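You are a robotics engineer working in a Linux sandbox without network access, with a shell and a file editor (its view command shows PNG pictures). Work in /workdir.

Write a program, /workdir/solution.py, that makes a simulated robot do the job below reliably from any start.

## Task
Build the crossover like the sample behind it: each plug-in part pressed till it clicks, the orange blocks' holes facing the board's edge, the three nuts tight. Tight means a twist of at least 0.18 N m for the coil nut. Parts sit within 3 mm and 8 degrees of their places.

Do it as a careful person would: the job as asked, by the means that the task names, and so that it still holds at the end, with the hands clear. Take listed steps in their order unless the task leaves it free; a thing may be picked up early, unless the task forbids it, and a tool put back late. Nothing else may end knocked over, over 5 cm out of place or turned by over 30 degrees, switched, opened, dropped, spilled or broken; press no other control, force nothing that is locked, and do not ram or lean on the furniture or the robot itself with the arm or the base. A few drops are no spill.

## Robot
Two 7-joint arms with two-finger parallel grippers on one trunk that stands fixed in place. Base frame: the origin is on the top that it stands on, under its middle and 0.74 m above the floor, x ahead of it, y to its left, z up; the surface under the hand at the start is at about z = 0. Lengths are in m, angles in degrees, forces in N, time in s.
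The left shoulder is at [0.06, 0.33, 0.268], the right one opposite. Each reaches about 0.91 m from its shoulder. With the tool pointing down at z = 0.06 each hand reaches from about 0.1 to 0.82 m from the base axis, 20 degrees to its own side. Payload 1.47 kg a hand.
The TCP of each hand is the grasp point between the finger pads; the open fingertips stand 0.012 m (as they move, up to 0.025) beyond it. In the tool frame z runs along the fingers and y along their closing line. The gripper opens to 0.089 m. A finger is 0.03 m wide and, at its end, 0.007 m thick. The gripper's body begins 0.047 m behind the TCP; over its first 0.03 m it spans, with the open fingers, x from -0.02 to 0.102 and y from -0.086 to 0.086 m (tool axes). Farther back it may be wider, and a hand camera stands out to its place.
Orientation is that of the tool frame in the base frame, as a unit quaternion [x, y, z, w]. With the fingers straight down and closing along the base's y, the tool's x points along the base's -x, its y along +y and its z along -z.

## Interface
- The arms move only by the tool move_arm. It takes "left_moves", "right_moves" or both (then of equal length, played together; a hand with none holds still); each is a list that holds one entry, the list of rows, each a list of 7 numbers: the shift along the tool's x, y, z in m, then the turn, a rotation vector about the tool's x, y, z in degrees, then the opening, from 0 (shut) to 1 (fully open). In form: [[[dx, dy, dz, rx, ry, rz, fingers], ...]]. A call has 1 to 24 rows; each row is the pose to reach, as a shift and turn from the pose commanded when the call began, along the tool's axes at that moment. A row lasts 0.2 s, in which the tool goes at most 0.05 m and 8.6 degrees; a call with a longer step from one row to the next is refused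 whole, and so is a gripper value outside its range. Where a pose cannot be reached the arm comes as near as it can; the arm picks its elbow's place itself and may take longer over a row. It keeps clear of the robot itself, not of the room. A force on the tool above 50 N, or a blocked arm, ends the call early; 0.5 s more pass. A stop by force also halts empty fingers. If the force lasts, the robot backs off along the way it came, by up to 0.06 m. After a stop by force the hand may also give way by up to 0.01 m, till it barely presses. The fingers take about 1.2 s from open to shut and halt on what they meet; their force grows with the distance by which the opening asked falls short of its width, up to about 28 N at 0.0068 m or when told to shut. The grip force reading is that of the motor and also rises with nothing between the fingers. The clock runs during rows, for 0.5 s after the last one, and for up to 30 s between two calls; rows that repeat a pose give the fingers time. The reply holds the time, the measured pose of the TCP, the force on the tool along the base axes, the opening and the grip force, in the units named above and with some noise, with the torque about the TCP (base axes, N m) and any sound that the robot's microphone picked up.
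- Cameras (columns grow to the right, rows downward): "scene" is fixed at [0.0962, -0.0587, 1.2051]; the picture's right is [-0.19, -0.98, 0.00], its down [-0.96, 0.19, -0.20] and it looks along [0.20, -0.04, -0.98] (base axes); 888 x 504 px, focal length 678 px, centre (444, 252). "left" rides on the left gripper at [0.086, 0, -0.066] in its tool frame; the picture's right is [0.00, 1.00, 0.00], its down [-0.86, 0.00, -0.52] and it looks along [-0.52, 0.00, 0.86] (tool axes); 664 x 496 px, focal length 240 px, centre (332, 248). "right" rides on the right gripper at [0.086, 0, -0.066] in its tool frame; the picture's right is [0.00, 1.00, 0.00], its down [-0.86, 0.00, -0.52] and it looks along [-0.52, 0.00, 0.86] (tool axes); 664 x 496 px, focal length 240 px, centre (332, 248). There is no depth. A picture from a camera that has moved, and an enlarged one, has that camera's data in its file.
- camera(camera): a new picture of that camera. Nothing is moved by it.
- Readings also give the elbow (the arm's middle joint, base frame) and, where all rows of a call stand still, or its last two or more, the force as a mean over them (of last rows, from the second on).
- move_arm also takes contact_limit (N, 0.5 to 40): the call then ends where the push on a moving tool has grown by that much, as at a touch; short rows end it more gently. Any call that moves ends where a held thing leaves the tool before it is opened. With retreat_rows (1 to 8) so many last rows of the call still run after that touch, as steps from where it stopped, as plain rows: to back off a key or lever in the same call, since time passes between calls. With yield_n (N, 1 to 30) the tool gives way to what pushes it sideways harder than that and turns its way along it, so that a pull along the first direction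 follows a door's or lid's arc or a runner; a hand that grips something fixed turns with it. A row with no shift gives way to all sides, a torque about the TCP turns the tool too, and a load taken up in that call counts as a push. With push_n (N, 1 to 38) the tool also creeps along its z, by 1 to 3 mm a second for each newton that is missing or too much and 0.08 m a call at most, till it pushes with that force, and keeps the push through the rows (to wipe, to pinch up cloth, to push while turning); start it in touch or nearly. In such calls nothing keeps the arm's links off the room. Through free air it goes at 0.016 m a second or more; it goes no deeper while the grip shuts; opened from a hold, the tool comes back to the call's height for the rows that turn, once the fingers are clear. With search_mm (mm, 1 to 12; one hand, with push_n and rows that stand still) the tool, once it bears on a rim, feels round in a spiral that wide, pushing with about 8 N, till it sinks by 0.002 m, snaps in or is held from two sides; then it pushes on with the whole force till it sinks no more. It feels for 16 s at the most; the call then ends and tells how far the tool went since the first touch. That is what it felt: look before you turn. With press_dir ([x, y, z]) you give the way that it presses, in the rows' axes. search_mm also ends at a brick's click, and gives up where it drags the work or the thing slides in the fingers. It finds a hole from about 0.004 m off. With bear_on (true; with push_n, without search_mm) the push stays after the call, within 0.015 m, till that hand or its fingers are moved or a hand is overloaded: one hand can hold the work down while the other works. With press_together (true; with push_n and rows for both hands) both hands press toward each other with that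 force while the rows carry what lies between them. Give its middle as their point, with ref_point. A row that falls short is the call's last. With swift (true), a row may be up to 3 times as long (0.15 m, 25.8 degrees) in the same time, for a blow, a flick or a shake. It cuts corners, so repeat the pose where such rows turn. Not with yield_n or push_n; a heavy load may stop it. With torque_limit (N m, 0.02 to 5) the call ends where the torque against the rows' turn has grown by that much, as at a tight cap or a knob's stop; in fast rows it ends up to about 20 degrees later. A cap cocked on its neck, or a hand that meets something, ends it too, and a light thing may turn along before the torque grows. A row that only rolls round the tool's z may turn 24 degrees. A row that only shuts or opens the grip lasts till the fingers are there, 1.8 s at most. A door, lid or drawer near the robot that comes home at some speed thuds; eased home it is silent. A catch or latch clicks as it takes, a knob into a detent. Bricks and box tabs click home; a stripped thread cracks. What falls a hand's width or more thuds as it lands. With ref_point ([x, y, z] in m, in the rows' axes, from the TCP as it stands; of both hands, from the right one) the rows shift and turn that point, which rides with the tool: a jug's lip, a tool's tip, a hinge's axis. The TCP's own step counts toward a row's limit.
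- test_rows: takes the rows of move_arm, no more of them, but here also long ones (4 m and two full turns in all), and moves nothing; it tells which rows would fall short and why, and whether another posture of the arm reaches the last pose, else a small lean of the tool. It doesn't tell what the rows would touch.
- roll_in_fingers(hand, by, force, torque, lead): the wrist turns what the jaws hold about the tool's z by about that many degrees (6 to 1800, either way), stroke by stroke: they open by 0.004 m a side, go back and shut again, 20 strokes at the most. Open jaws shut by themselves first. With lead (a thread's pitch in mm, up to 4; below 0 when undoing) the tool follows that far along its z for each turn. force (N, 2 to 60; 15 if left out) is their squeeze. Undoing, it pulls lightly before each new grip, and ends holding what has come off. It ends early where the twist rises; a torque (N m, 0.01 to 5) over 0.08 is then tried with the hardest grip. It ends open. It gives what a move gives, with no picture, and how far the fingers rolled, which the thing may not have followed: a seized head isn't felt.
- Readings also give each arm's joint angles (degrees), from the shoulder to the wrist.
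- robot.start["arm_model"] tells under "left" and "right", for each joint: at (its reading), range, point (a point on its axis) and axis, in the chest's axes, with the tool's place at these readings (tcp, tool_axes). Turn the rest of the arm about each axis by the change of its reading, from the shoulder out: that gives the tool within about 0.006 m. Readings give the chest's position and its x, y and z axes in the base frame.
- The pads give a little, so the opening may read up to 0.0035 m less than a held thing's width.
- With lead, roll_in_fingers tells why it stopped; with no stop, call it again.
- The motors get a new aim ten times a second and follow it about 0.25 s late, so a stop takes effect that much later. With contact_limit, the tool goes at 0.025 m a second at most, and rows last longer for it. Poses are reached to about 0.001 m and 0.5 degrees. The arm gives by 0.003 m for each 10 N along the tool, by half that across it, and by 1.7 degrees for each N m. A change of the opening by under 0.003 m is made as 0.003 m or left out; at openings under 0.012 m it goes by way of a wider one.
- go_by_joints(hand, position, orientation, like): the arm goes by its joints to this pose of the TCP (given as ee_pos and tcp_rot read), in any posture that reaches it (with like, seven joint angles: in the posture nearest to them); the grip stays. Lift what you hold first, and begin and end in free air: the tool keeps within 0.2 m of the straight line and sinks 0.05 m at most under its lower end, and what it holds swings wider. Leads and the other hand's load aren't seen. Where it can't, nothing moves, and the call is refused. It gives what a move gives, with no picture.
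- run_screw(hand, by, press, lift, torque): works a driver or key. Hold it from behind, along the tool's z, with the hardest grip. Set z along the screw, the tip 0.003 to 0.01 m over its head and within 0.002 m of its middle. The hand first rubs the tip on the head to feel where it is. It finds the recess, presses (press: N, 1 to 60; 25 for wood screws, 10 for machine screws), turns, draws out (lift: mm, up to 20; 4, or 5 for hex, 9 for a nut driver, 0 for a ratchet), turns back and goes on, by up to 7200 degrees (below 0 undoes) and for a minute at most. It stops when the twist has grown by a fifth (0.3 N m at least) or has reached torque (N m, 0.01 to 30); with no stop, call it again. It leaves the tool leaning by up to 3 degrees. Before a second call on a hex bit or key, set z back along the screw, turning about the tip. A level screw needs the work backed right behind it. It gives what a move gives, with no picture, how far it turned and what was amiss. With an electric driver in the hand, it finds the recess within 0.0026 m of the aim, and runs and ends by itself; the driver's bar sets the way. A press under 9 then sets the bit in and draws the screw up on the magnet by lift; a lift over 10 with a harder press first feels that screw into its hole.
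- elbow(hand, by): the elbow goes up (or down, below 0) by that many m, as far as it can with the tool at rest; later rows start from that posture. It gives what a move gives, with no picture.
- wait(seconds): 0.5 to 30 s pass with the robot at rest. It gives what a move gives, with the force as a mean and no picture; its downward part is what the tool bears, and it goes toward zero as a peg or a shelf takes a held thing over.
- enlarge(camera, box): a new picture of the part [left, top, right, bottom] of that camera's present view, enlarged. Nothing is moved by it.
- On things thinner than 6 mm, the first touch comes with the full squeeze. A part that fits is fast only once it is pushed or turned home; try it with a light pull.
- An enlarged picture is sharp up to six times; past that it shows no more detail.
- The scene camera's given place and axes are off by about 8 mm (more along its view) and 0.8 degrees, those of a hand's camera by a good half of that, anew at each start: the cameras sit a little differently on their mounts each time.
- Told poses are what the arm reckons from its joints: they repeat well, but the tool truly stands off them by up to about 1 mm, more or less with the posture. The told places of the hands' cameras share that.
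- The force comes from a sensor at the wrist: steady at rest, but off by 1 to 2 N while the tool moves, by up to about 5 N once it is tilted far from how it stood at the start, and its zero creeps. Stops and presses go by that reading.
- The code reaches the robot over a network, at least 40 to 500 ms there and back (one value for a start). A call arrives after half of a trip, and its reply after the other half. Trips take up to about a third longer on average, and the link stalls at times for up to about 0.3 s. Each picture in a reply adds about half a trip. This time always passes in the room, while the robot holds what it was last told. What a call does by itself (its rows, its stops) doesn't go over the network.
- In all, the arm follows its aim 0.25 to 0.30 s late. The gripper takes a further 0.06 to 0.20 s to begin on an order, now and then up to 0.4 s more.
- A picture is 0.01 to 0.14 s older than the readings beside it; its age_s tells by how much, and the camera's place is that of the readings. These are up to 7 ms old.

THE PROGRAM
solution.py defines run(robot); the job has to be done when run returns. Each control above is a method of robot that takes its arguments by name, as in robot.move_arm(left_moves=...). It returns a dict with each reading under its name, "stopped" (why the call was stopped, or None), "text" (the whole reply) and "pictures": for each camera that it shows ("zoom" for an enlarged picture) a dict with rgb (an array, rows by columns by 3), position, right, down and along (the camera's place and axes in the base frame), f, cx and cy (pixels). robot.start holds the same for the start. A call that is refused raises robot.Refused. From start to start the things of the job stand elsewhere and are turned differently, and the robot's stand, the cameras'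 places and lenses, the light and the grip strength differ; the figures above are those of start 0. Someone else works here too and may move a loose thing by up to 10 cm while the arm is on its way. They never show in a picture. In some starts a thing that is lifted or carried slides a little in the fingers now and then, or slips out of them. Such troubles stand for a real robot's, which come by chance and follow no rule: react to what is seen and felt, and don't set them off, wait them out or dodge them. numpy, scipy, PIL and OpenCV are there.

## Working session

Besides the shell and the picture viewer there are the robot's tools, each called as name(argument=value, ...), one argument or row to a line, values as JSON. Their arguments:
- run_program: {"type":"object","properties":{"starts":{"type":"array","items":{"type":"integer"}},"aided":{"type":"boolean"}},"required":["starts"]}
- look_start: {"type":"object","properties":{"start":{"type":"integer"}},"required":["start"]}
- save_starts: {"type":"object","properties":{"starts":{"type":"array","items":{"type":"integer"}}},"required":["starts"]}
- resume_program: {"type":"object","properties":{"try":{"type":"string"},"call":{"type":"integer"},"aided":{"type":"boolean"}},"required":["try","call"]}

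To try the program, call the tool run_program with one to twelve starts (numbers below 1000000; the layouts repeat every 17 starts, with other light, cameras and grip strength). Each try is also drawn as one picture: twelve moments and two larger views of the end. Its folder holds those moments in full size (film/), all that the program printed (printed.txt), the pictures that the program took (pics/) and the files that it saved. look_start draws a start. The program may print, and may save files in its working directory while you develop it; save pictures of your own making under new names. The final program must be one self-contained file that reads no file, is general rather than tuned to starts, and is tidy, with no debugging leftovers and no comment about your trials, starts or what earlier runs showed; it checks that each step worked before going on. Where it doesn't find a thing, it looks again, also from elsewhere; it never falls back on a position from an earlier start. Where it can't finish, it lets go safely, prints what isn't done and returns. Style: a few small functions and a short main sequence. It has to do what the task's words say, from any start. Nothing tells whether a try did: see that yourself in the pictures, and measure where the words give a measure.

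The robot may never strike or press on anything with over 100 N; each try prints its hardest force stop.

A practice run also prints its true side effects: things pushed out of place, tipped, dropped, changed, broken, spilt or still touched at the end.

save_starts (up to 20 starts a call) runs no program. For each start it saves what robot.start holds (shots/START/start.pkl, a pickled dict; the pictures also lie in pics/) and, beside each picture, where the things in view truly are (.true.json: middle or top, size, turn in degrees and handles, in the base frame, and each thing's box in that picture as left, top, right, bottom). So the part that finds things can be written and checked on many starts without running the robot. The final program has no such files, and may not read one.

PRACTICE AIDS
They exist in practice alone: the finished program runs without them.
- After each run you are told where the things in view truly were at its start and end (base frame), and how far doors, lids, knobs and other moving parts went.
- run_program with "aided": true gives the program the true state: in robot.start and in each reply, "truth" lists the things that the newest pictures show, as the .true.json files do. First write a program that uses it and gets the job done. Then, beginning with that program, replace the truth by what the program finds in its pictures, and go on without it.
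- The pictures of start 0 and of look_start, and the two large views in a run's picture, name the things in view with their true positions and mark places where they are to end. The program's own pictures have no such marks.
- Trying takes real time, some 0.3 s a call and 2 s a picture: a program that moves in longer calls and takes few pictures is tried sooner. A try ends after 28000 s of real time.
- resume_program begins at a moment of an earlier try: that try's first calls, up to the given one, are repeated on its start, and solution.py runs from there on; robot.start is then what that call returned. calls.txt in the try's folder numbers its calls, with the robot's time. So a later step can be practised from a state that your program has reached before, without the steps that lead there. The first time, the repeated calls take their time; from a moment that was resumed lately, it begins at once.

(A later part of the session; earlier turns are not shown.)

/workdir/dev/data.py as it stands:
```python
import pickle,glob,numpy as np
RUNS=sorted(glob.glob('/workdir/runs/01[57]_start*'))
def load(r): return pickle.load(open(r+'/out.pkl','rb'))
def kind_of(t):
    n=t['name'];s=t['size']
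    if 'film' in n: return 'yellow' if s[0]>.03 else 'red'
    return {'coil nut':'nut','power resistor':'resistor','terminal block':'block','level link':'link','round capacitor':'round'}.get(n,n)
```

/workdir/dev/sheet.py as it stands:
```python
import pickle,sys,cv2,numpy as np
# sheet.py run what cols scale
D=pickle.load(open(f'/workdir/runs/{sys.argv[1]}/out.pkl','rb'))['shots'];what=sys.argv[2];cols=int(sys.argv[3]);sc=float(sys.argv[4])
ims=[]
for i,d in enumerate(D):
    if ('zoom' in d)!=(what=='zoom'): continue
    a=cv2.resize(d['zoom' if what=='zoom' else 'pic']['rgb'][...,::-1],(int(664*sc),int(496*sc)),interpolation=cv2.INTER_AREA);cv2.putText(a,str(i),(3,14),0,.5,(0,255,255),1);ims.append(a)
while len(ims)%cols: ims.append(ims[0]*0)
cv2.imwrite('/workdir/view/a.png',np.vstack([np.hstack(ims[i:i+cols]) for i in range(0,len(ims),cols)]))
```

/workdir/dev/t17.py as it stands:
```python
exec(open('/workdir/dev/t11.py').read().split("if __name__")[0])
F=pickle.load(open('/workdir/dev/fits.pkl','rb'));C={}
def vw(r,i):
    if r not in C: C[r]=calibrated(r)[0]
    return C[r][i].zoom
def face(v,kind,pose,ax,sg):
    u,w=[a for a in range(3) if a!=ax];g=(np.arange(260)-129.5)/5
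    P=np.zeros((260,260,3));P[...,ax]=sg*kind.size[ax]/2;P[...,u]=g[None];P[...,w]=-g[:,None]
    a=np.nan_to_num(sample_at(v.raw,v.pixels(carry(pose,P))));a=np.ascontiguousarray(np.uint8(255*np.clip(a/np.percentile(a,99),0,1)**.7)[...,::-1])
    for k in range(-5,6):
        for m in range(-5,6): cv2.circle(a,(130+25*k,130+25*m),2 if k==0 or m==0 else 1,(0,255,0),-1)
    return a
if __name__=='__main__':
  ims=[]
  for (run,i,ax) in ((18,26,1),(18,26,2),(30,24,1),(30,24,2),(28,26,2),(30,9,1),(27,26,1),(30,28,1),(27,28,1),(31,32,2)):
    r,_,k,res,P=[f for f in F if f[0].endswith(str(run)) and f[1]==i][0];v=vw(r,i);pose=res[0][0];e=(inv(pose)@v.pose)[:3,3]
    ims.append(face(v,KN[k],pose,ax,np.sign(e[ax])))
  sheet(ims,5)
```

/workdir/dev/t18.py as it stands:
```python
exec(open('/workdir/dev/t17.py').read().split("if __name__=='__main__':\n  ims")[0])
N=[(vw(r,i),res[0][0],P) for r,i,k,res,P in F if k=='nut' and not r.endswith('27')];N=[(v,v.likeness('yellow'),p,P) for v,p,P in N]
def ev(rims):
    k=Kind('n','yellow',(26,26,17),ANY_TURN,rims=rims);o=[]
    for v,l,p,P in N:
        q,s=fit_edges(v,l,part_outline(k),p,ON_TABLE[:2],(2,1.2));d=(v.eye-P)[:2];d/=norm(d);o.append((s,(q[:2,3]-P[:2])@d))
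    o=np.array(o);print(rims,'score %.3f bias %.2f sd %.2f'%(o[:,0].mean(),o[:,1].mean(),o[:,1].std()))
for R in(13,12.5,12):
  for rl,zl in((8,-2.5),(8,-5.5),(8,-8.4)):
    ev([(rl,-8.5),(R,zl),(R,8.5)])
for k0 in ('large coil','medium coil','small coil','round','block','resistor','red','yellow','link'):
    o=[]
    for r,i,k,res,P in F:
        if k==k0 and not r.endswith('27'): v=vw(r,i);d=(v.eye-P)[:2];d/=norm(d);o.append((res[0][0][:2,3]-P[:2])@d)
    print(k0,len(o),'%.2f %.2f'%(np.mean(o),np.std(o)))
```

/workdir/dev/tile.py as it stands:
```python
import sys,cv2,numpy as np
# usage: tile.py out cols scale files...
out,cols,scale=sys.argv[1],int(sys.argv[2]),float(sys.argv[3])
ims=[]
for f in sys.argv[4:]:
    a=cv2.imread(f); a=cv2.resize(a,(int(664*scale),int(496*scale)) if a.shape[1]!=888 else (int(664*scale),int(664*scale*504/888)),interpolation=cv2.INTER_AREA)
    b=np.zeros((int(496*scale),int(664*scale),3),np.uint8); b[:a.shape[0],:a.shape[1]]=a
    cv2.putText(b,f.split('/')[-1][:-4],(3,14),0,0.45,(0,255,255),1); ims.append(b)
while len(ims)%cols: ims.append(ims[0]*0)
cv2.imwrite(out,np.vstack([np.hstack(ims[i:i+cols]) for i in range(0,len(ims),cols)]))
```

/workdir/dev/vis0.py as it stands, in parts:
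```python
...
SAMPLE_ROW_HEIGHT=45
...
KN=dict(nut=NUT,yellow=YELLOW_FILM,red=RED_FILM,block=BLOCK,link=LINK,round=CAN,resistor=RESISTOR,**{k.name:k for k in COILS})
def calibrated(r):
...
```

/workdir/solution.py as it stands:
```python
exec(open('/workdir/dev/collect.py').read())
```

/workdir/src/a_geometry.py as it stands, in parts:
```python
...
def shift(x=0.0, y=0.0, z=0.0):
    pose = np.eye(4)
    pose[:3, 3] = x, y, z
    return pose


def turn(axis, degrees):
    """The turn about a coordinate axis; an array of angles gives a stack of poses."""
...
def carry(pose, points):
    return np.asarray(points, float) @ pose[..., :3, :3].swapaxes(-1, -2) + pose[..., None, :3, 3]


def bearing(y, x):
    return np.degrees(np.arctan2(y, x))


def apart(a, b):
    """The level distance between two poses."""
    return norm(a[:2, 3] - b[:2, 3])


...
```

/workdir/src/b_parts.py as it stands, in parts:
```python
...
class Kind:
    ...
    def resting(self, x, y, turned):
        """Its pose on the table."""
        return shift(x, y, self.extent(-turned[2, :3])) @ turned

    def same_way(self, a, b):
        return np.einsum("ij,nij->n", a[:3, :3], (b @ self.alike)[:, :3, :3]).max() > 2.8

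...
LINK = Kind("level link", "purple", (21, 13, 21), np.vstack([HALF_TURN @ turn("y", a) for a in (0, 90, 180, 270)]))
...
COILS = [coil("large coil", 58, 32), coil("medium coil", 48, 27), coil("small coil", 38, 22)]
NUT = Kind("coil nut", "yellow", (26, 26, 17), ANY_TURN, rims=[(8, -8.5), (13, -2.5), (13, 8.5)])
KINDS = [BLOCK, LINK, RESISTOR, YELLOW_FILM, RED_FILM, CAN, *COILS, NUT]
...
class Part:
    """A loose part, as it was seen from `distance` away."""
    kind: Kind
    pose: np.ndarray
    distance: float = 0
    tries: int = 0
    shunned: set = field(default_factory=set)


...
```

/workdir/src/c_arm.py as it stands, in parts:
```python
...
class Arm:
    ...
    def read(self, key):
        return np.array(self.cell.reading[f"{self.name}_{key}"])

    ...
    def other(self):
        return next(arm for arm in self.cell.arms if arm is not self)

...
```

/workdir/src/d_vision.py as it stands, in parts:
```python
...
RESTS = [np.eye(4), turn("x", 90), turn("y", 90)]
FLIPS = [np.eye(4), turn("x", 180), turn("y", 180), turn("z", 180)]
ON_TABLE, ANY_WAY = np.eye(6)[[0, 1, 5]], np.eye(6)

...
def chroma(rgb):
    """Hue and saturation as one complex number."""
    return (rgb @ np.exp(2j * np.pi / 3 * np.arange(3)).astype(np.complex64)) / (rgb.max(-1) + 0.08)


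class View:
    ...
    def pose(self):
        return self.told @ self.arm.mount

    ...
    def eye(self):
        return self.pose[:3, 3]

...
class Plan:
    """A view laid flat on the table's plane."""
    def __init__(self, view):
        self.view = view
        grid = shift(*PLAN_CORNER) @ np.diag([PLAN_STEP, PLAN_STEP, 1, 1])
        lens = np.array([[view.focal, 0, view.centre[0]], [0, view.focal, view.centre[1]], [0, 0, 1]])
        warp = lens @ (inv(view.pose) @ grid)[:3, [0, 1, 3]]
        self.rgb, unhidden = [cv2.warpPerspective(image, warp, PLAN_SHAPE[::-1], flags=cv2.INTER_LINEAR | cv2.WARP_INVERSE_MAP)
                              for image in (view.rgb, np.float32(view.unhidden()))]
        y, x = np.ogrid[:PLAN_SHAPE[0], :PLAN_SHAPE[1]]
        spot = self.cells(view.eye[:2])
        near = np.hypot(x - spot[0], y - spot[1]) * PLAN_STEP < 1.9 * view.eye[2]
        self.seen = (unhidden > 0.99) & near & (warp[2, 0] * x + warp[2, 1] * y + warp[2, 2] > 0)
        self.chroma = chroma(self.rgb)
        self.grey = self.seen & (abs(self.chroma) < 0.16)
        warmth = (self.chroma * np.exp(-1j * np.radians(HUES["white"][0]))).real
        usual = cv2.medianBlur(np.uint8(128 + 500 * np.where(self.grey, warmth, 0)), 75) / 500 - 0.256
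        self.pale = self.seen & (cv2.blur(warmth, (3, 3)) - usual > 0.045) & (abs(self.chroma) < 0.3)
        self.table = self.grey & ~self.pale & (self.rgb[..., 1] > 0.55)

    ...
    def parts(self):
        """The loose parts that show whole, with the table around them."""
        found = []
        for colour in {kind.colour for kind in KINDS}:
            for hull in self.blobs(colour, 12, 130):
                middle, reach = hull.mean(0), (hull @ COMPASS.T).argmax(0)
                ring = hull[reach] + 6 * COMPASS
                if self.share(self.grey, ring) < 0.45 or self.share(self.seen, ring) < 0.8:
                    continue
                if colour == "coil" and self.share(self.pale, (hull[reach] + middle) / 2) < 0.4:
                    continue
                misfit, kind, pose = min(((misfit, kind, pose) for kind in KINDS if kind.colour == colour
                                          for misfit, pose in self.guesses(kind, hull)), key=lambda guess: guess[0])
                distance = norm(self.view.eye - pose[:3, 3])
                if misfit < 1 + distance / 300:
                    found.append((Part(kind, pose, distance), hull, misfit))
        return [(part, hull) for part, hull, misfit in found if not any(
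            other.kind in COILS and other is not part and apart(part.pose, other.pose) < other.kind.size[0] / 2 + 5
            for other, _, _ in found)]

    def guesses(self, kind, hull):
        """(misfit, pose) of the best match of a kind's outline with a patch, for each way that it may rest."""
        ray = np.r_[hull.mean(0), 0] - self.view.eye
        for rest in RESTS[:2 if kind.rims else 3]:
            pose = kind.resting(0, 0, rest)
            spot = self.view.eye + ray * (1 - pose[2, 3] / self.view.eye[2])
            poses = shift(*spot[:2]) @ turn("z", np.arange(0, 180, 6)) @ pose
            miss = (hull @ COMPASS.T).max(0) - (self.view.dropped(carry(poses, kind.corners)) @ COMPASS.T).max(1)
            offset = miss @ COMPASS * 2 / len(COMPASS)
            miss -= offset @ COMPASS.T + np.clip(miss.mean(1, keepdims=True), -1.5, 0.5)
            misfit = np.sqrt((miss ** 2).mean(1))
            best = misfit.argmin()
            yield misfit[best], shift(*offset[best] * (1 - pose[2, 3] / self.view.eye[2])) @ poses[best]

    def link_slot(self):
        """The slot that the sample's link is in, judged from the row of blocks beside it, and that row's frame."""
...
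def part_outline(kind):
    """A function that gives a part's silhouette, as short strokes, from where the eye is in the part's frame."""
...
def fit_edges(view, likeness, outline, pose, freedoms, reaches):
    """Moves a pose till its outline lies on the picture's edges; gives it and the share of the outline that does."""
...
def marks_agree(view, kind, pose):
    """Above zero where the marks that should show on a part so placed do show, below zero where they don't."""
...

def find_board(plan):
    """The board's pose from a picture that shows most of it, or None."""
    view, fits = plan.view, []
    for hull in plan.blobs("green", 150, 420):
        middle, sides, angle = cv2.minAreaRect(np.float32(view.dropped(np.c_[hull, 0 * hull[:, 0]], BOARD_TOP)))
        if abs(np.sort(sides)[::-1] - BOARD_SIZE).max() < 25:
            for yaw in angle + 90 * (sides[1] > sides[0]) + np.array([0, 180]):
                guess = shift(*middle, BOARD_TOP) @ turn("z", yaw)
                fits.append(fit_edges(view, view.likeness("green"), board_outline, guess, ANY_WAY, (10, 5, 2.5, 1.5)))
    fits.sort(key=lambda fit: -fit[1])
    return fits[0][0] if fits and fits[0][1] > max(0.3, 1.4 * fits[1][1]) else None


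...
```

```bash
cd /workdir; cat > dev/t19.py <<'E'
exec(open('/workdir/dev/t18.py').read().split("for R in")[0])
for R in(12.7,12.4):
  for rl,zl in((8,-4),(8,-3),(8,-2),(10,-2),(6,-3)):
    ev([(rl,-8.5),(R,zl),(R,8.5)])
E
python dev/t19.py; ls runs/01[0-3]_start0/pics | head -40; ls runs/012_start0 runs/012_start0/film
```

```text
[(8, -8.5), (12.7, -4), (12.7, 8.5)] score 0.696 bias 0.75 sd 0.78
[(8, -8.5), (12.7, -3), (12.7, 8.5)] score 0.796 bias 0.84 sd 0.83
[(8, -8.5), (12.7, -2), (12.7, 8.5)] score 0.844 bias 0.98 sd 0.82
[(10, -8.5), (12.7, -2), (12.7, 8.5)] score 0.771 bias 0.86 sd 0.79
[(6, -8.5), (12.7, -3), (12.7, 8.5)] score 0.792 bias 0.84 sd 0.83
[(8, -8.5), (12.4, -4), (12.4, 8.5)] score 0.727 bias 0.51 sd 0.81
[(8, -8.5), (12.4, -3), (12.4, 8.5)] score 0.746 bias 0.66 sd 0.82
[(8, -8.5), (12.4, -2), (12.4, 8.5)] score 0.699 bias 0.79 sd 0.84
[(10, -8.5), (12.4, -2), (12.4, 8.5)] score 0.694 bias 0.57 sd 0.78
[(6, -8.5), (12.4, -3), (12.4, 8.5)] score 0.735 bias 0.65 sd 0.81
runs/010_start0/pics:
000_left.json
000_left.png
000_right.json
000_right.png
000_scene.json
000_scene.png
008_zoom.json
008_zoom.png
014_zoom.json
014_zoom.png
020_zoom.json
020_zoom.png
024_zoom.json
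024_zoom.png
027_zoom.json
027_zoom.png
033_zoom.json
033_zoom.png

runs/011_start0/pics:
000_left.json
000_left.png
000_right.json
000_right.png
000_scene.json
000_scene.png
007_zoom.json
007_zoom.png
013_zoom.json
013_zoom.png
019_zoom.json
019_zoom.png
023_zoom.json
023_zoom.png
026_zoom.json
026_zoom.png
032_zoom.json
032_zoom.png
037_zoom.json
runs/012_start0:
calls.txt
film
film.png
log.txt
pics
printed.txt
solution.py

runs/012_start0/film:
00_0s.png
01_9s.png
02_16s.png
03_22s.png
04_27s.png
05_33s.png
06_45s.png
07_60s.png
08_126s.png
09_187s.png
10_211s.png
11_212s.png
```

```bash
cd /workdir; python dev/tile.py view/a.png 4 0.55 runs/011_start0/pics/*zoom.png; cat runs/011_start0/solution.py | head -70
```

```text
import sys; sys.path.insert(0,'/workdir/dev')
from lib0 import *
tip=lambda w:-0.0297+np.sqrt(0.055**2-(w/2-0.009)**2)
e=lambda a:np.array([np.cos(np.radians(a)),np.sin(np.radians(a)),0])
Z=np.array([0,0,1.])
B=Rot.from_euler('z',-89,degrees=True);b0=np.array([0.253,-0.121,0.0096])
def say(t,o,n='left'):
    print(t,o['clock'],o[n+'_ee_pos'],o[n+'_contact_force'],o[n+'_torque'],o[n+'_grip_width'],o[n+'_gripper_force'],[l for l in o['text'].split('\n') if not l.startswith(('left_','right_','chest','clock')) and 'joints allow' not in l],file=LOG,flush=True)
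def truth(o,name):
    print('   ',[(t['centre'],t['yaw'],t['tilt']) for t in o['truth'] if t['name']==name],file=LOG,flush=True)
def run(robot):
    L=H(robot,'left');R=H(robot,'right')
    jump(R,[0.2,-0.65,0.3],frame(-70))
    def tcp(tipc,Rm,w): return tipc-Rm.apply([0,0,tip(w)])
    def snap(n='power resistor'):
        o=robot.enlarge(camera='left',box=[222,200,442,365]);truth(o,n)
    W=0.048;c=np.array([0.429,0.182,0]);Rm=frame(-106)
    jump(L,c+[0,0,0.1],Rm);L.go(L.p,Rm,(W+0.012)/0.089,extra=3)
    L.go(tcp(c+Z*0.002,Rm,W),Rm);say('grip',L.go(L.p,Rm,0));snap()
    L.go(L.p+Z*0.06,Rm)
    c=np.array([0.33,0.45,0]);yaw=-60;Rm=frame(yaw);u=e(yaw)
    jump(L,c+Z*0.1,Rm)
    L.go(tcp(c+Z*0.003,Rm,W),Rm);say('open',L.go(L.p,Rm,(W+0.012)/0.089));snap()
    L.go(L.p+Z*0.01,Rm)
    R1=frame(yaw,60);foot=c-u*0.0095
    t1=foot+u*0.016+Z*0.0015+R1.apply([0.016,0,0])
    L.go(tcp(t1,R1,W)+Z*0.01,R1);say('low',L.go(tcp(t1,R1,W),R1));say('grip',L.go(L.p,R1,0));snap()
    inhand=R1.inv().apply(foot+Z*0.006-L.p)
    L.go(L.p+Z*0.03,R1)
    R2=frame(yaw,-30);p2=c-R2.apply(inhand)+Z*0.002
    say('turned',L.go(p2+Z*0.025,R2));snap()
    say('down',L.go(p2,R2));say('open',L.go(L.p,R2,(W+0.012)/0.089));snap()
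    L.go(L.p+Z*0.03,R2);L.go(tcp(c+Z*0.03,Rm,W),Rm)
    L.go(tcp(c+Z*0.0085,Rm,W),Rm);say('grip',L.go(L.p,Rm,0));snap()
    hz=L.p[2];L.go(L.p+Z*0.15,Rm)
    s=b0+B.apply([0.112,0.010,0]);Rm=frame(-179+180)
    jump(L,s+Z*0.18,Rm)
    L.go(s+Z*(hz+0.009),Rm);snap()
    say('touch',L.go(s+Z*(hz-0.002),Rm,v=0.002,contact_limit=4));snap()
    if L.p[2]>s[2]+hz+0.0045: say('search',L.go(L.p,Rm,extra=3,push_n=10,search_mm=4));snap()
    say('push',L.go(L.p,Rm,extra=6,push_n=25));snap()
    say('open',L.go(L.p,Rm,(W+0.008)/0.089));L.go(L.p+Z*0.12,Rm);snap()
    # coil
    W=0.048;c=np.array([0.178,0.098,0]);Rm=frame(-90)
    jump(L,c+Z*0.16,Rm);L.go(L.p,Rm,(W+0.014)/0.089,extra=3)
    L.go(tcp(c+Z*0.004,Rm,W),Rm);say('grip',L.go(L.p,Rm,0));snap('medium coil');hz=L.p[2];L.go(L.p+Z*0.15,Rm)
    s=b0+B.apply([-0.008,0.055,0]);jump(L,s+Z*0.18,Rm);L.go(s+Z*(hz+0.045),Rm);snap('medium coil')
    say('touch',L.go(s+Z*(hz-0.002),Rm,v=0.004,contact_limit=4));snap('medium coil')
    if L.p[2]>s[2]+hz+0.005:
        say('search',L.go(L.p,Rm,extra=3,push_n=8,search_mm=4));snap('medium coil')
        say('touch',L.go([*L.p[:2],s[2]+hz-0.002],Rm,v=0.004,contact_limit=4))
    s[:2]=L.p[:2]
    say('open',L.go(L.p,Rm,(W+0.012)/0.089));L.go(L.p+Z*0.12,Rm);snap('medium coil')
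    W=0.026;c=np.array([0.272,0.158,0])
    jump(L,c+Z*0.16,Rm);L.go(L.p,Rm,(W+0.014)/0.089,extra=3)
    L.go(tcp(c+Z*0.005,Rm,W),Rm);say('grip',L.go(L.p,Rm,0));snap('coil nut');hz=L.p[2];L.go(L.p+Z*0.15,Rm)
    jump(L,s+Z*0.18,Rm);L.go(s+Z*(hz+0.045),Rm);snap('coil nut')
    say('touch',L.go(s+Z*(hz+0.025),Rm,v=0.002,contact_limit=3));snap('coil nut')
    for k in range(3):
        o=robot.roll_in_fingers(hand='left',by=1800,force=15,torque=0.22,lead=1.0);say('roll',o);snap('coil nut');truth(o,'crossover board')
    robot.camera(camera='scene')
```

View /workdir/view/a.png

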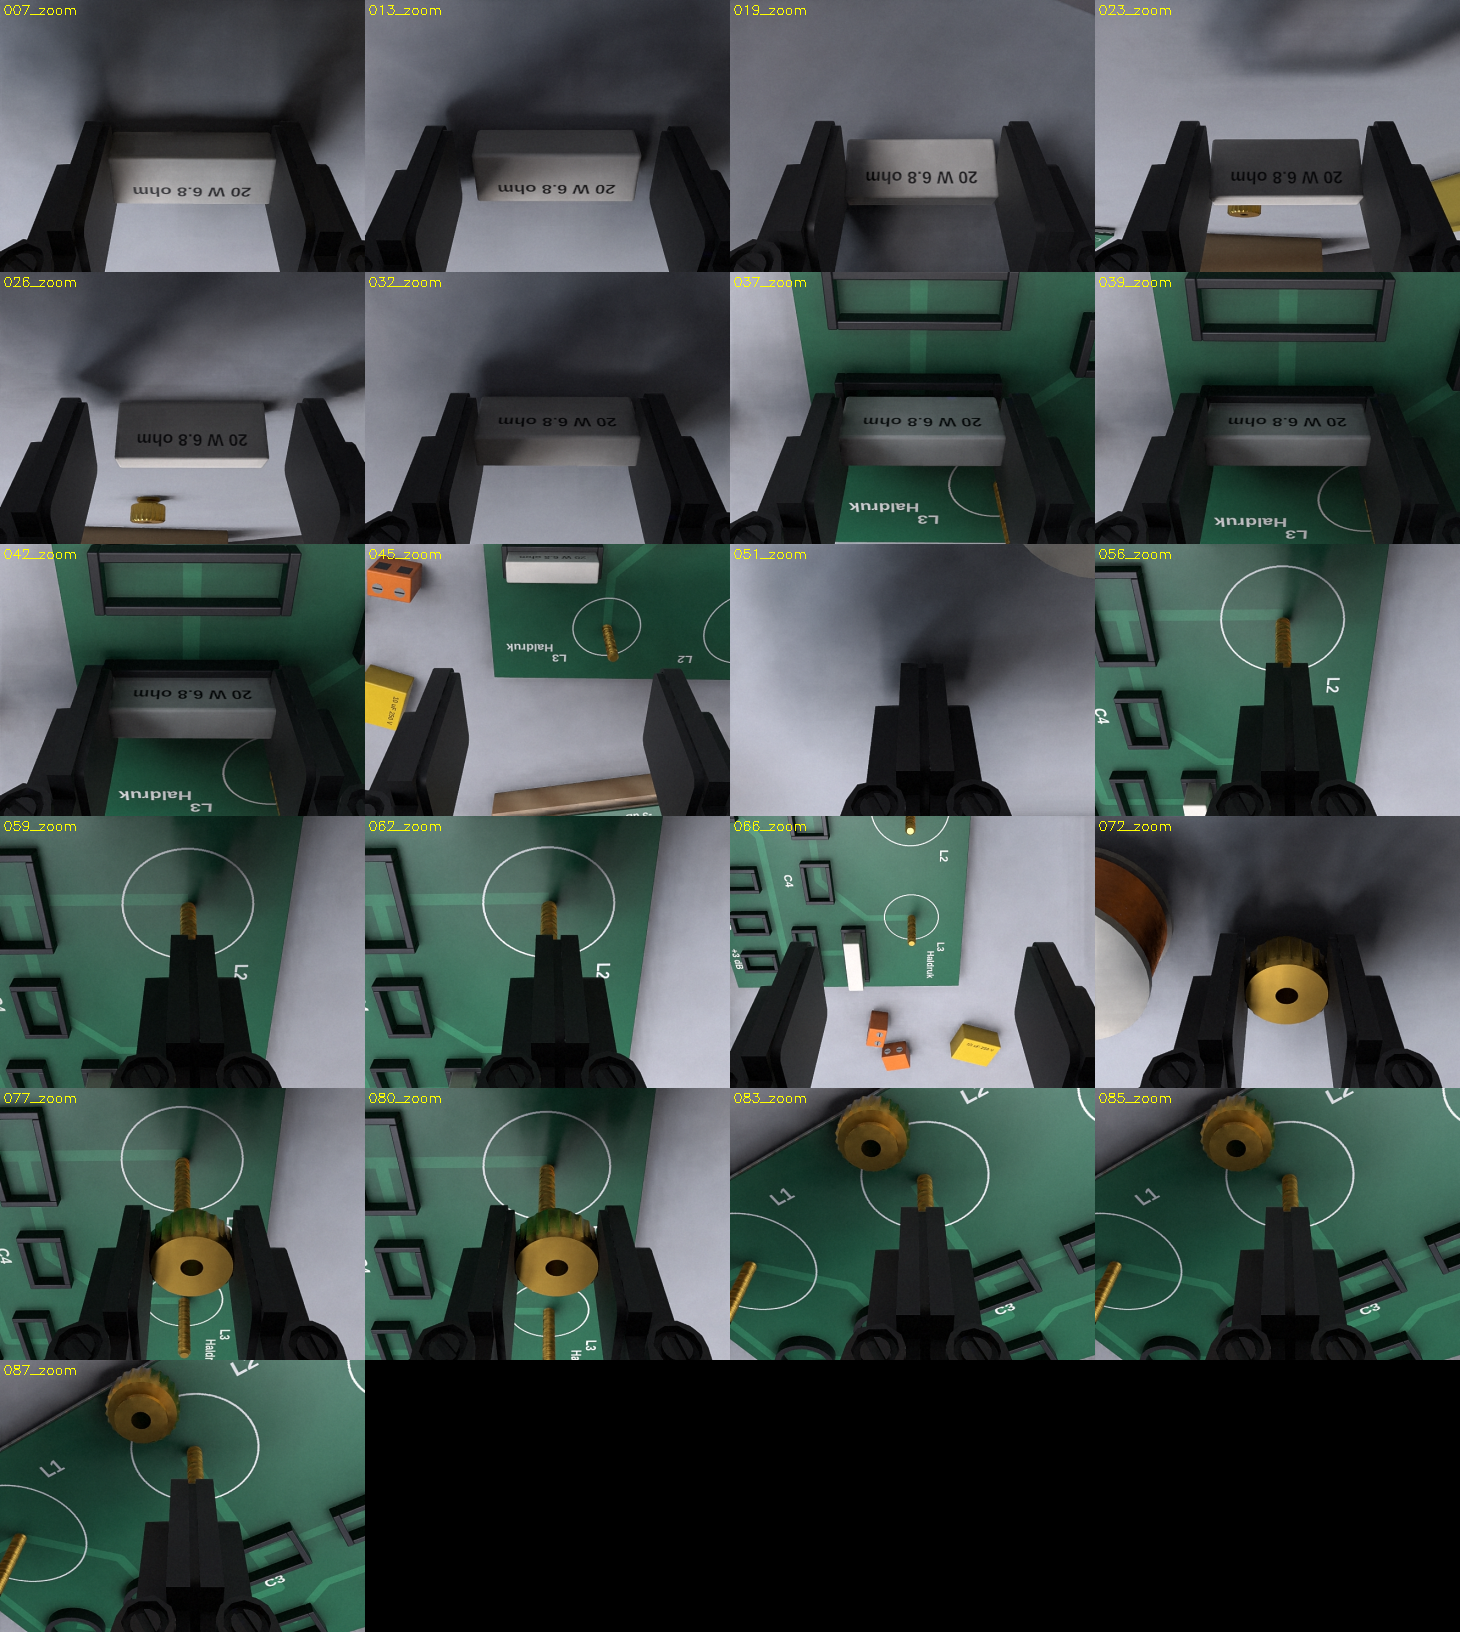

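```bash
cd /workdir; cat > dev/t19.py <<'E'
exec(open('/workdir/dev/t18.py').read().split("for R in")[0])
for R in(12.9,12.7):
  for zt in (7.5,6.5,5.5):
    for zl in(-2.5,-3.5):
      ev([(8,-8.5),(R,zl),(R,zt)])
E
python dev/t19.py; grep -h -A0 "coil nut" shots/0/pics/000_scene.true.json | head -0; python -c "
import json;print([t for t in json.load(open('/workdir/shots/0/pics/000_scene.true.json'))['things'] if 'nut' in t['name']][0])"
```

```text
[(8, -8.5), (12.9, -2.5), (12.9, 7.5)] score 0.836 bias 0.41 sd 0.76
[(8, -8.5), (12.9, -3.5), (12.9, 7.5)] score 0.804 bias 0.25 sd 0.76
[(8, -8.5), (12.9, -2.5), (12.9, 6.5)] score 0.750 bias -0.21 sd 0.74
[(8, -8.5), (12.9, -3.5), (12.9, 6.5)] score 0.813 bias -0.36 sd 0.72
[(8, -8.5), (12.9, -2.5), (12.9, 5.5)] score 0.637 bias -0.61 sd 1.06
[(8, -8.5), (12.9, -3.5), (12.9, 5.5)] score 0.700 bias -1.03 sd 0.74
[(8, -8.5), (12.7, -2.5), (12.7, 7.5)] score 0.771 bias 0.30 sd 0.77
[(8, -8.5), (12.7, -3.5), (12.7, 7.5)] score 0.803 bias 0.14 sd 0.75
[(8, -8.5), (12.7, -2.5), (12.7, 6.5)] score 0.634 bias -0.14 sd 1.02
[(8, -8.5), (12.7, -3.5), (12.7, 6.5)] score 0.713 bias -0.53 sd 0.71
[(8, -8.5), (12.7, -2.5), (12.7, 5.5)] score 0.550 bias -0.65 sd 1.22
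[(8, -8.5), (12.7, -3.5), (12.7, 5.5)] score 0.570 bias -0.92 sd 0.96
{'name': 'coil nut', 'centre': [0.372, 0.061, 0.009], 'size': [0.026, 0.026, 0.017], 'yaw': -75.0, 'tilt': 0, 'foot_top_z': [0.0, 0.017], 'box': [346, 245, 361, 260]}
```

```bash
cd /workdir; python - <<'E'
s=open('src/b_parts.py').read()
s=s.replace("rims=[(8, -8.5), (13, -2.5), (13, 8.5)]","rims=[(8, -8.5), (12.9, -3.2), (12.9, 7.2)]")
open('src/b_parts.py','w').write(s)
s=open('src/d_vision.py').read()
s=s.replace("""        self.grey = self.seen & (abs(self.chroma) < 0.16)
""","""        self.grey = self.seen & (abs(self.chroma) < 0.16) & (self.chroma.real > -0.08)
""")
a=s.index("                    found.append((Part(kind, pose, distance), hull, misfit))")
b=s.index("    def guesses")
s=s[:a]+'''                    found.append((misfit + 0.6 * (colour == "white"), Part(kind, pose, distance, hull)))
        parts = []
        for _, part in sorted(found, key=lambda entry: entry[0]):
            if all(apart(part.pose, other.pose) > 0.4 * (part.kind.size[1] + other.kind.size[1]) for other in parts):
                parts.append(part)
        return parts

'''+s[b:]
s=s.replace('''FLIPS = [np.eye(4), turn("x", 180), turn("y", 180), turn("z", 180)]
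''','')
s=s.replace('''def find_board(plan):''','''def likely_poses(plan, zoom, part):
    """(evidence, pose) for each way that a part may lie, from its outline and its marks."""
    kind, likeness, poses = part.kind, zoom.likeness(part.kind.colour), []
    for (_, guess), yaw, over in product(plan.guesses(kind, part.patch), (0, 90, 180, 270), (0, 180)):
        turned = turn("z", yaw) @ shift(*-guess[:3, 3]) @ guess @ (turn("x", over) if guess[2, 0] ** 2 < 0.5 else turn("y", over))
        if not any(kind.same_way(turned, pose) for pose in poses):
            poses.append(kind.resting(*guess[:2, 3], turned))
    fits = [fit_edges(zoom, likeness, part_outline(kind), pose, ON_TABLE, (5, 2.5, 1.2)) for pose in poses]
    return [(10 * score + marks_agree(zoom, kind, pose), pose) for pose, score in fits if score > 0.55]


def find_board(plan):''')
open('src/d_vision.py','w').write(s)
s=open('src/b_parts.py').read()
s=s.replace('''    distance: float = 0
    tries''','''    distance: float = 0
    patch: np.ndarray = None  # its outline in that picture, laid flat on the table
    tries''')
open('src/b_parts.py','w').write(s)
E
cat > dev/t10.py <<'E'
exec(open('/workdir/dev/vis0.py').read())
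import collections
for r in RUNS:
    V,T=calibrated(r);hits=np.zeros(len(T),int);fp=collections.Counter();close=[]
    P=np.array([t['centre'] for t in T])*1e3
    for i,v in enumerate(V):
        p=Plan(v);got=[]
        for part in p.parts():
            d=norm(P[:,:2]-part.pose[:2,3],axis=1);j=d.argmin()
            if d[j]<22 and KN.get(kind_of(T[j])) is part.kind:
                hits[j]+=v.zoom is None;got.append(kind_of(T[j]) if v.zoom and norm(P[j]-np.array(v.tag['centre'])*1e3)<5 else '')
            elif part.kind is not LINK: fp[f"{i}:{part.kind.name.split()[0]}@{int(part.pose[0,3])},{int(part.pose[1,3])}{'='+kind_of(T[j]) if d[j]<22 else ''}"]+=1
        if v.zoom and not any(got): close.append((i,kind_of(v.tag)))
    print(r[-2:],'low',[(kind_of(t),int(h)) for t,h in zip(T,hits) if h<2 and kind_of(t) in KN],'closemiss',close,'FP',*fp)
E
time python dev/t10.py
```

```text
17 low [] closemiss [(24, 'round'), (28, 'red'), (31, 'large coil')] FP 7:terminal@413,23 7:yellow@530,-43 7:round@445,61 8:small@422,186=resistor 15:medium@665,-103 15:power@378,-337=yellow 21:yellow@697,16 22:terminal@427,27 22:yellow@597,-151 22:yellow@568,-27
28 low [('round', 0)] closemiss [] FP 7:yellow@681,-526 14:small@-138,221 14:yellow@692,-401 14:terminal@860,-192 14:yellow@694,-264 20:terminal@493,-138 20:yellow@690,-25 21:red@719,-204 21:terminal@476,-155 21:yellow@596,-259 21:yellow@596,-383 21:red@719,-290 21:yellow@595,-120
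18 low [] closemiss [(13, 'medium coil')] FP 0:small@488,146=resistor 7:terminal@524,57 7:yellow@640,-40 7:yellow@644,-166 7:red@762,18 8:terminal@589,-122 15:power@228,-434=yellow 22:terminal@525,55 22:yellow@641,-42 22:red@762,16 22:yellow@644,-166 22:red@765,-69
19 low [] closemiss [(29, 'resistor')] FP 7:yellow@845,-172 7:yellow@805,-302 23:terminal@602,-14 23:yellow@681,-242 23:yellow@715,-117
23 low [('large coil', 0)] closemiss [] FP 7:terminal@481,-58 7:terminal@478,59 7:yellow@583,-35 7:round@519,88 7:red@704,26 7:red@708,-108 7:yellow@590,-162 7:red@706,-85 20:power@451,-311=yellow 21:terminal@489,64 21:round@541,96 21:red@746,-92 21:yellow@624,-147 21:yellow@620,-20 22:terminal@593,138=large coil
27 low [('round', 1)] closemiss [(9, 'resistor')] FP 0:yellow@741,-142 7:terminal@484,-28 7:terminal@494,88 7:terminal@488,29 7:yellow@575,-175 7:yellow@592,88 7:red@710,-7 7:red@704,-95 20:power@600,-570 22:terminal@486,14 22:yellow@589,20 22:yellow@581,-115
30 low [] closemiss [] FP 7:red@689,-432 21:terminal@568,-187 21:yellow@754,-404 22:terminal@521,-322 22:yellow@647,-205 22:yellow@616,-466 22:red@759,-306
31 low [('large coil', 1), ('resistor', 1), ('link', 1)] closemiss [(24, 'resistor'), (25, 'link'), (26, 'block'), (28, 'block'), (29, 'resistor'), (30, 'red'), (32, 'round'), (33, 'round')] FP 7:terminal@482,-145 7:terminal@463,-29 7:yellow@605,-267 7:yellow@557,-9 7:red@694,-73 7:red@709,-160 7:round@500,-11 21:yellow@745,-67 22:yellow@549,-45 22:yellow@570,-180
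32 low [] closemiss [] FP 0:yellow@789,-74 0:yellow@817,-193 7:yellow@635,43 7:red@779,-10 17:power@308,-346=yellow 18:terminal@494,100 18:yellow@599,131 18:yellow@669,-120 18:red@741,80 18:red@764,-3
real	3m6.206s
user	2m3.475s
sys	0m3.858s
```

```bash
cd /workdir; sed -i 's/ & (self.chroma.real > -0.08)//' src/d_vision.py; ps aux --sort=-%cpu | head -4 | cut -c1-150; cat > dev/t20.py <<'E'
exec(open('/workdir/dev/vis0.py').read())
for r in RUNS:
    V,T=calibrated(r);S=[t for t in T if 'ample' in t['name']];o=[]
    for i,v in enumerate(V):
        if v.zoom: continue
        p=Plan(v);s=p.link_slot()
        if s: o.append((v.eye,s[1]))
    # triangulate
    A=np.zeros((3,3));b=np.zeros(3)
    for e,f in o:
        d=np.r_[f[:2,3],SAMPLE_ROW_HEIGHT]-e;d/=norm(d);M=np.eye(3)-np.outer(d,d);A+=M;b+=M@e
    X=np.linalg.solve(A,b);yaws=[bearing(f[1,0],f[0,0]) for e,f in o]
    print(r[-2:],len(o),X,'yaw',np.round([min(yaws),max(yaws)]),'spread',np.ptp([f[:2,3] for e,f in o],axis=0),[(carry(inv(shift(*X)@turn('z',np.median(yaws))),[np.array(t['centre'])*1e3])[0].round(),t['size'],t['yaw']) for t in S[:1]])
E
python dev/t20.py; python dev/sheet.py 017_start23 wide 6 0.38
```

```text
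USER       PID %CPU %MEM    VSZ   RSS TTY      STAT START   TIME COMMAND
agent     3072 20.0  0.1   7112  4224 ?        R    15:06   0:00 ps aux --sort=-%cpu
root         1  0.3  0.3  65452 13180 ?        S<Ll 13:39   0:17 /process_api --firecracker-init --addr 0.0.0.0:2024 --max-ws-buffer-size 32768 --bloc
17 6 [ 461.85 -117.17   55.66] yaw [-79. -75.] spread [19.11 12.57] []
28 6 [ 477.03 -297.98   56.76] yaw [-91. -87.] spread [15.41 16.48] []
18 5 [532.82 -88.59  56.36] yaw [-89. -87.] spread [16.98  4.81] []
19 2 [ 558.04 -163.43   58.63] yaw [-106. -106.] spread [6.12 7.57] [(array([-0., 90., 23.]), [0.32, 0.206, 0.164], -106.0)]
23 5 [492.63 -82.59  54.64] yaw [-93. -88.] spread [15.67  9.52] []
27 9 [494.69 -43.48  51.5 ] yaw [-96. -92.] spread [20.46  8.33] [(array([ 3., 85., 30.]), [0.32, 0.206, 0.164], -95.0)]
30 2 [ 525.9  -339.09   55.88] yaw [-98. -98.] spread [14.61  0.87] []
31 4 [ 496.24 -160.22   54.73] yaw [-81. -78.] spread [11.19 12.46] []
32 5 [533.74 -25.98  56.13] yaw [-76. -71.] spread [17.58 17.29] []
```

View /workdir/view/a.png

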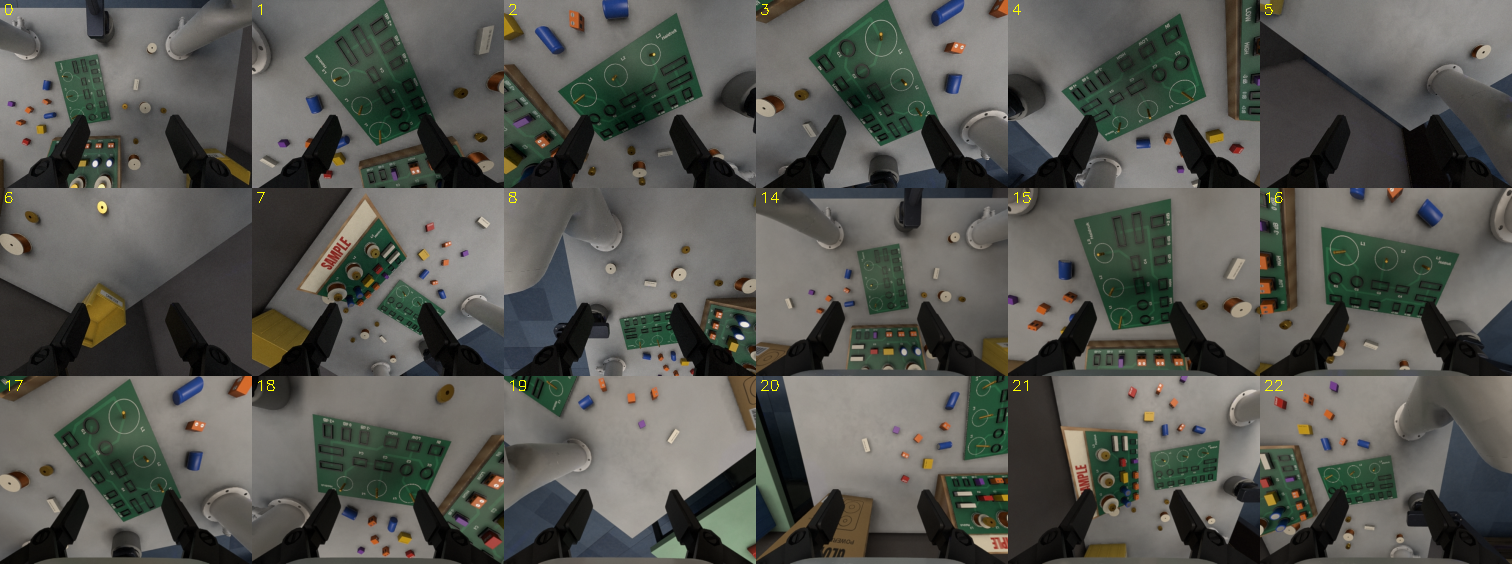

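```bash
cd /workdir; cut -c1-420 runs/012_start0/log.txt | tail -22; cat runs/012_start0/calls.txt | tail -12 | cut -c1-200; python dev/tile.py view/a.png 3 0.75 runs/012_start0/film/0[6-9]* runs/012_start0/film/1*
```

```text
    [([0.308, -0.112, 0.023], 34.0, 0)]
open 27.1 [0.3078, -0.1124, 0.0381] [0.2, 0.1, 0.1] [-0.02, 0.03, 0.0] 0.0597 0.1 123.2 [] 351
    [([0.309, -0.112, 0.023], 34.0, 0)]
    [([0.372, 0.061, 0.009], -75.0, 0), ([0.272, 0.158, 0.009], -109.0, 0), ([0.401, 0.27, 0.009], -167.0, 0)]
grip 37.1 [0.2714, 0.1579, 0.03] [0.0, 0.1, 0.5] [0.01, 0.01, -0.01] 0.0255 28.2 126.6 [] 358
    [([0.372, 0.061, 0.009], -75.0, 0), ([0.272, 0.158, 0.009], -109.0, 0), ([0.401, 0.27, 0.009], -167.0, 0)]
    [([0.372, 0.061, 0.009], -75.0, 0), ([0.309, -0.112, 0.06], -109.0, 0), ([0.401, 0.27, 0.009], -167.0, 0)]
  ! left stopped in row 7 (left hand): the force on the tool changed  0.0079 [0.3078, -0.1122, 0.0727] [-0.2, 0.0, 0.3] 0.0251 []
touch 45.3 [0.3078, -0.1122, 0.0727] [-0.2, 0.0, 0.3] [-0.01, 0.0, -0.02] 0.0251 28.2 125.6 ["stopped in row 7 (left hand): the force on the tool changed by as much as was asked; the commanded pose now lies on the row's line, as far along as the tool got"] 369
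    [([0.372, 0.061, 0.009], -75.0, 0), ([0.308, -0.113, 0.051], -108.0, 0), ([0.401, 0.27, 0.009], -167.0, 0)]
  ! left stopped in row 4 (left hand): it sank and bears again, or is 0.0023 [0.3076, -0.11, 0.0722] [0.1, -0.7, 0.8] 0.0251 ['the left tool went since the first touch: [-0.0003, 0.0024, -0.0004]', 'stopped in row 4 (left hand): it sank and bears again, or is held from two sides; the commanded pose is now the measured one']
search 60.2 [0.3076, -0.11, 0.0722] [0.1, -0.7, 0.8] [0.03, 0.01, 0.0] 0.0251 27.6 124.8 ['the left tool went since the first touch: [-0.0003, 0.0024, -0.0004]', 'stopped in row 4 (left hand): it sank and bears again, or is held from two sides; the commanded pose is now the measured one'] 390
    [([0.372, 0.061, 0.009], -75.0, 0), ([0.308, -0.11, 0.051], -106.0, 1), ([0.401, 0.27, 0.009], -167.0, 0)]
roll 125.5 [0.3083, -0.1105, 0.07] [-0.2, -0.2, 0.1] [0.04, -0.03, 0.01] 0.0384 0.0 -170.2 ['fingers rolled: 1200.0', 'strokes: 7'] 450
    [([0.372, 0.061, 0.009], -75.0, 0), ([0.308, -0.111, 0.048], 135.0, 0), ([0.401, 0.27, 0.009], -167.0, 0)]
    [([0.253, -0.12, 0.026], -89.0, 0)]
roll 187.3 [0.308, -0.1111, 0.0672] [0.0, -0.4, 0.0] [0.06, -0.01, 0.01] 0.0384 0.1 -161.6 ['fingers rolled: 890.0', 'strokes: 6'] 521
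    [([0.372, 0.061, 0.009], -75.0, 0), ([0.308, -0.111, 0.045], -34.0, 0), ([0.401, 0.27, 0.009], -167.0, 0)]
    [([0.253, -0.12, 0.026], -89.0, 0)]
roll 211.3 [0.3076, -0.1101, 0.0669] [-0.2, -0.3, -0.1] [0.06, -0.05, 0.01] 0.0384 0.1 -46.1 ['fingers rolled: 86.0', 'strokes: 3', 'stopped: the twist at the wrist rose to the torque asked for'] 545
    [([0.372, 0.061, 0.009], -75.0, 0), ([0.308, -0.111, 0.045], -147.0, 0), ([0.401, 0.27, 0.009], -167.0, 0)]
    [([0.253, -0.12, 0.026], -89.0, 0)]
27 43.1 s move_arm
28 43.3 s enlarge
29 45.3 s move_arm
30 45.4 s enlarge
31 60.2 s move_arm
32 60.4 s enlarge
33 125.5 s roll_in_fingers
34 125.6 s enlarge
35 187.3 s roll_in_fingers
36 187.4 s enlarge
37 211.3 s roll_in_fingers
38 211.4 s enlarge
```

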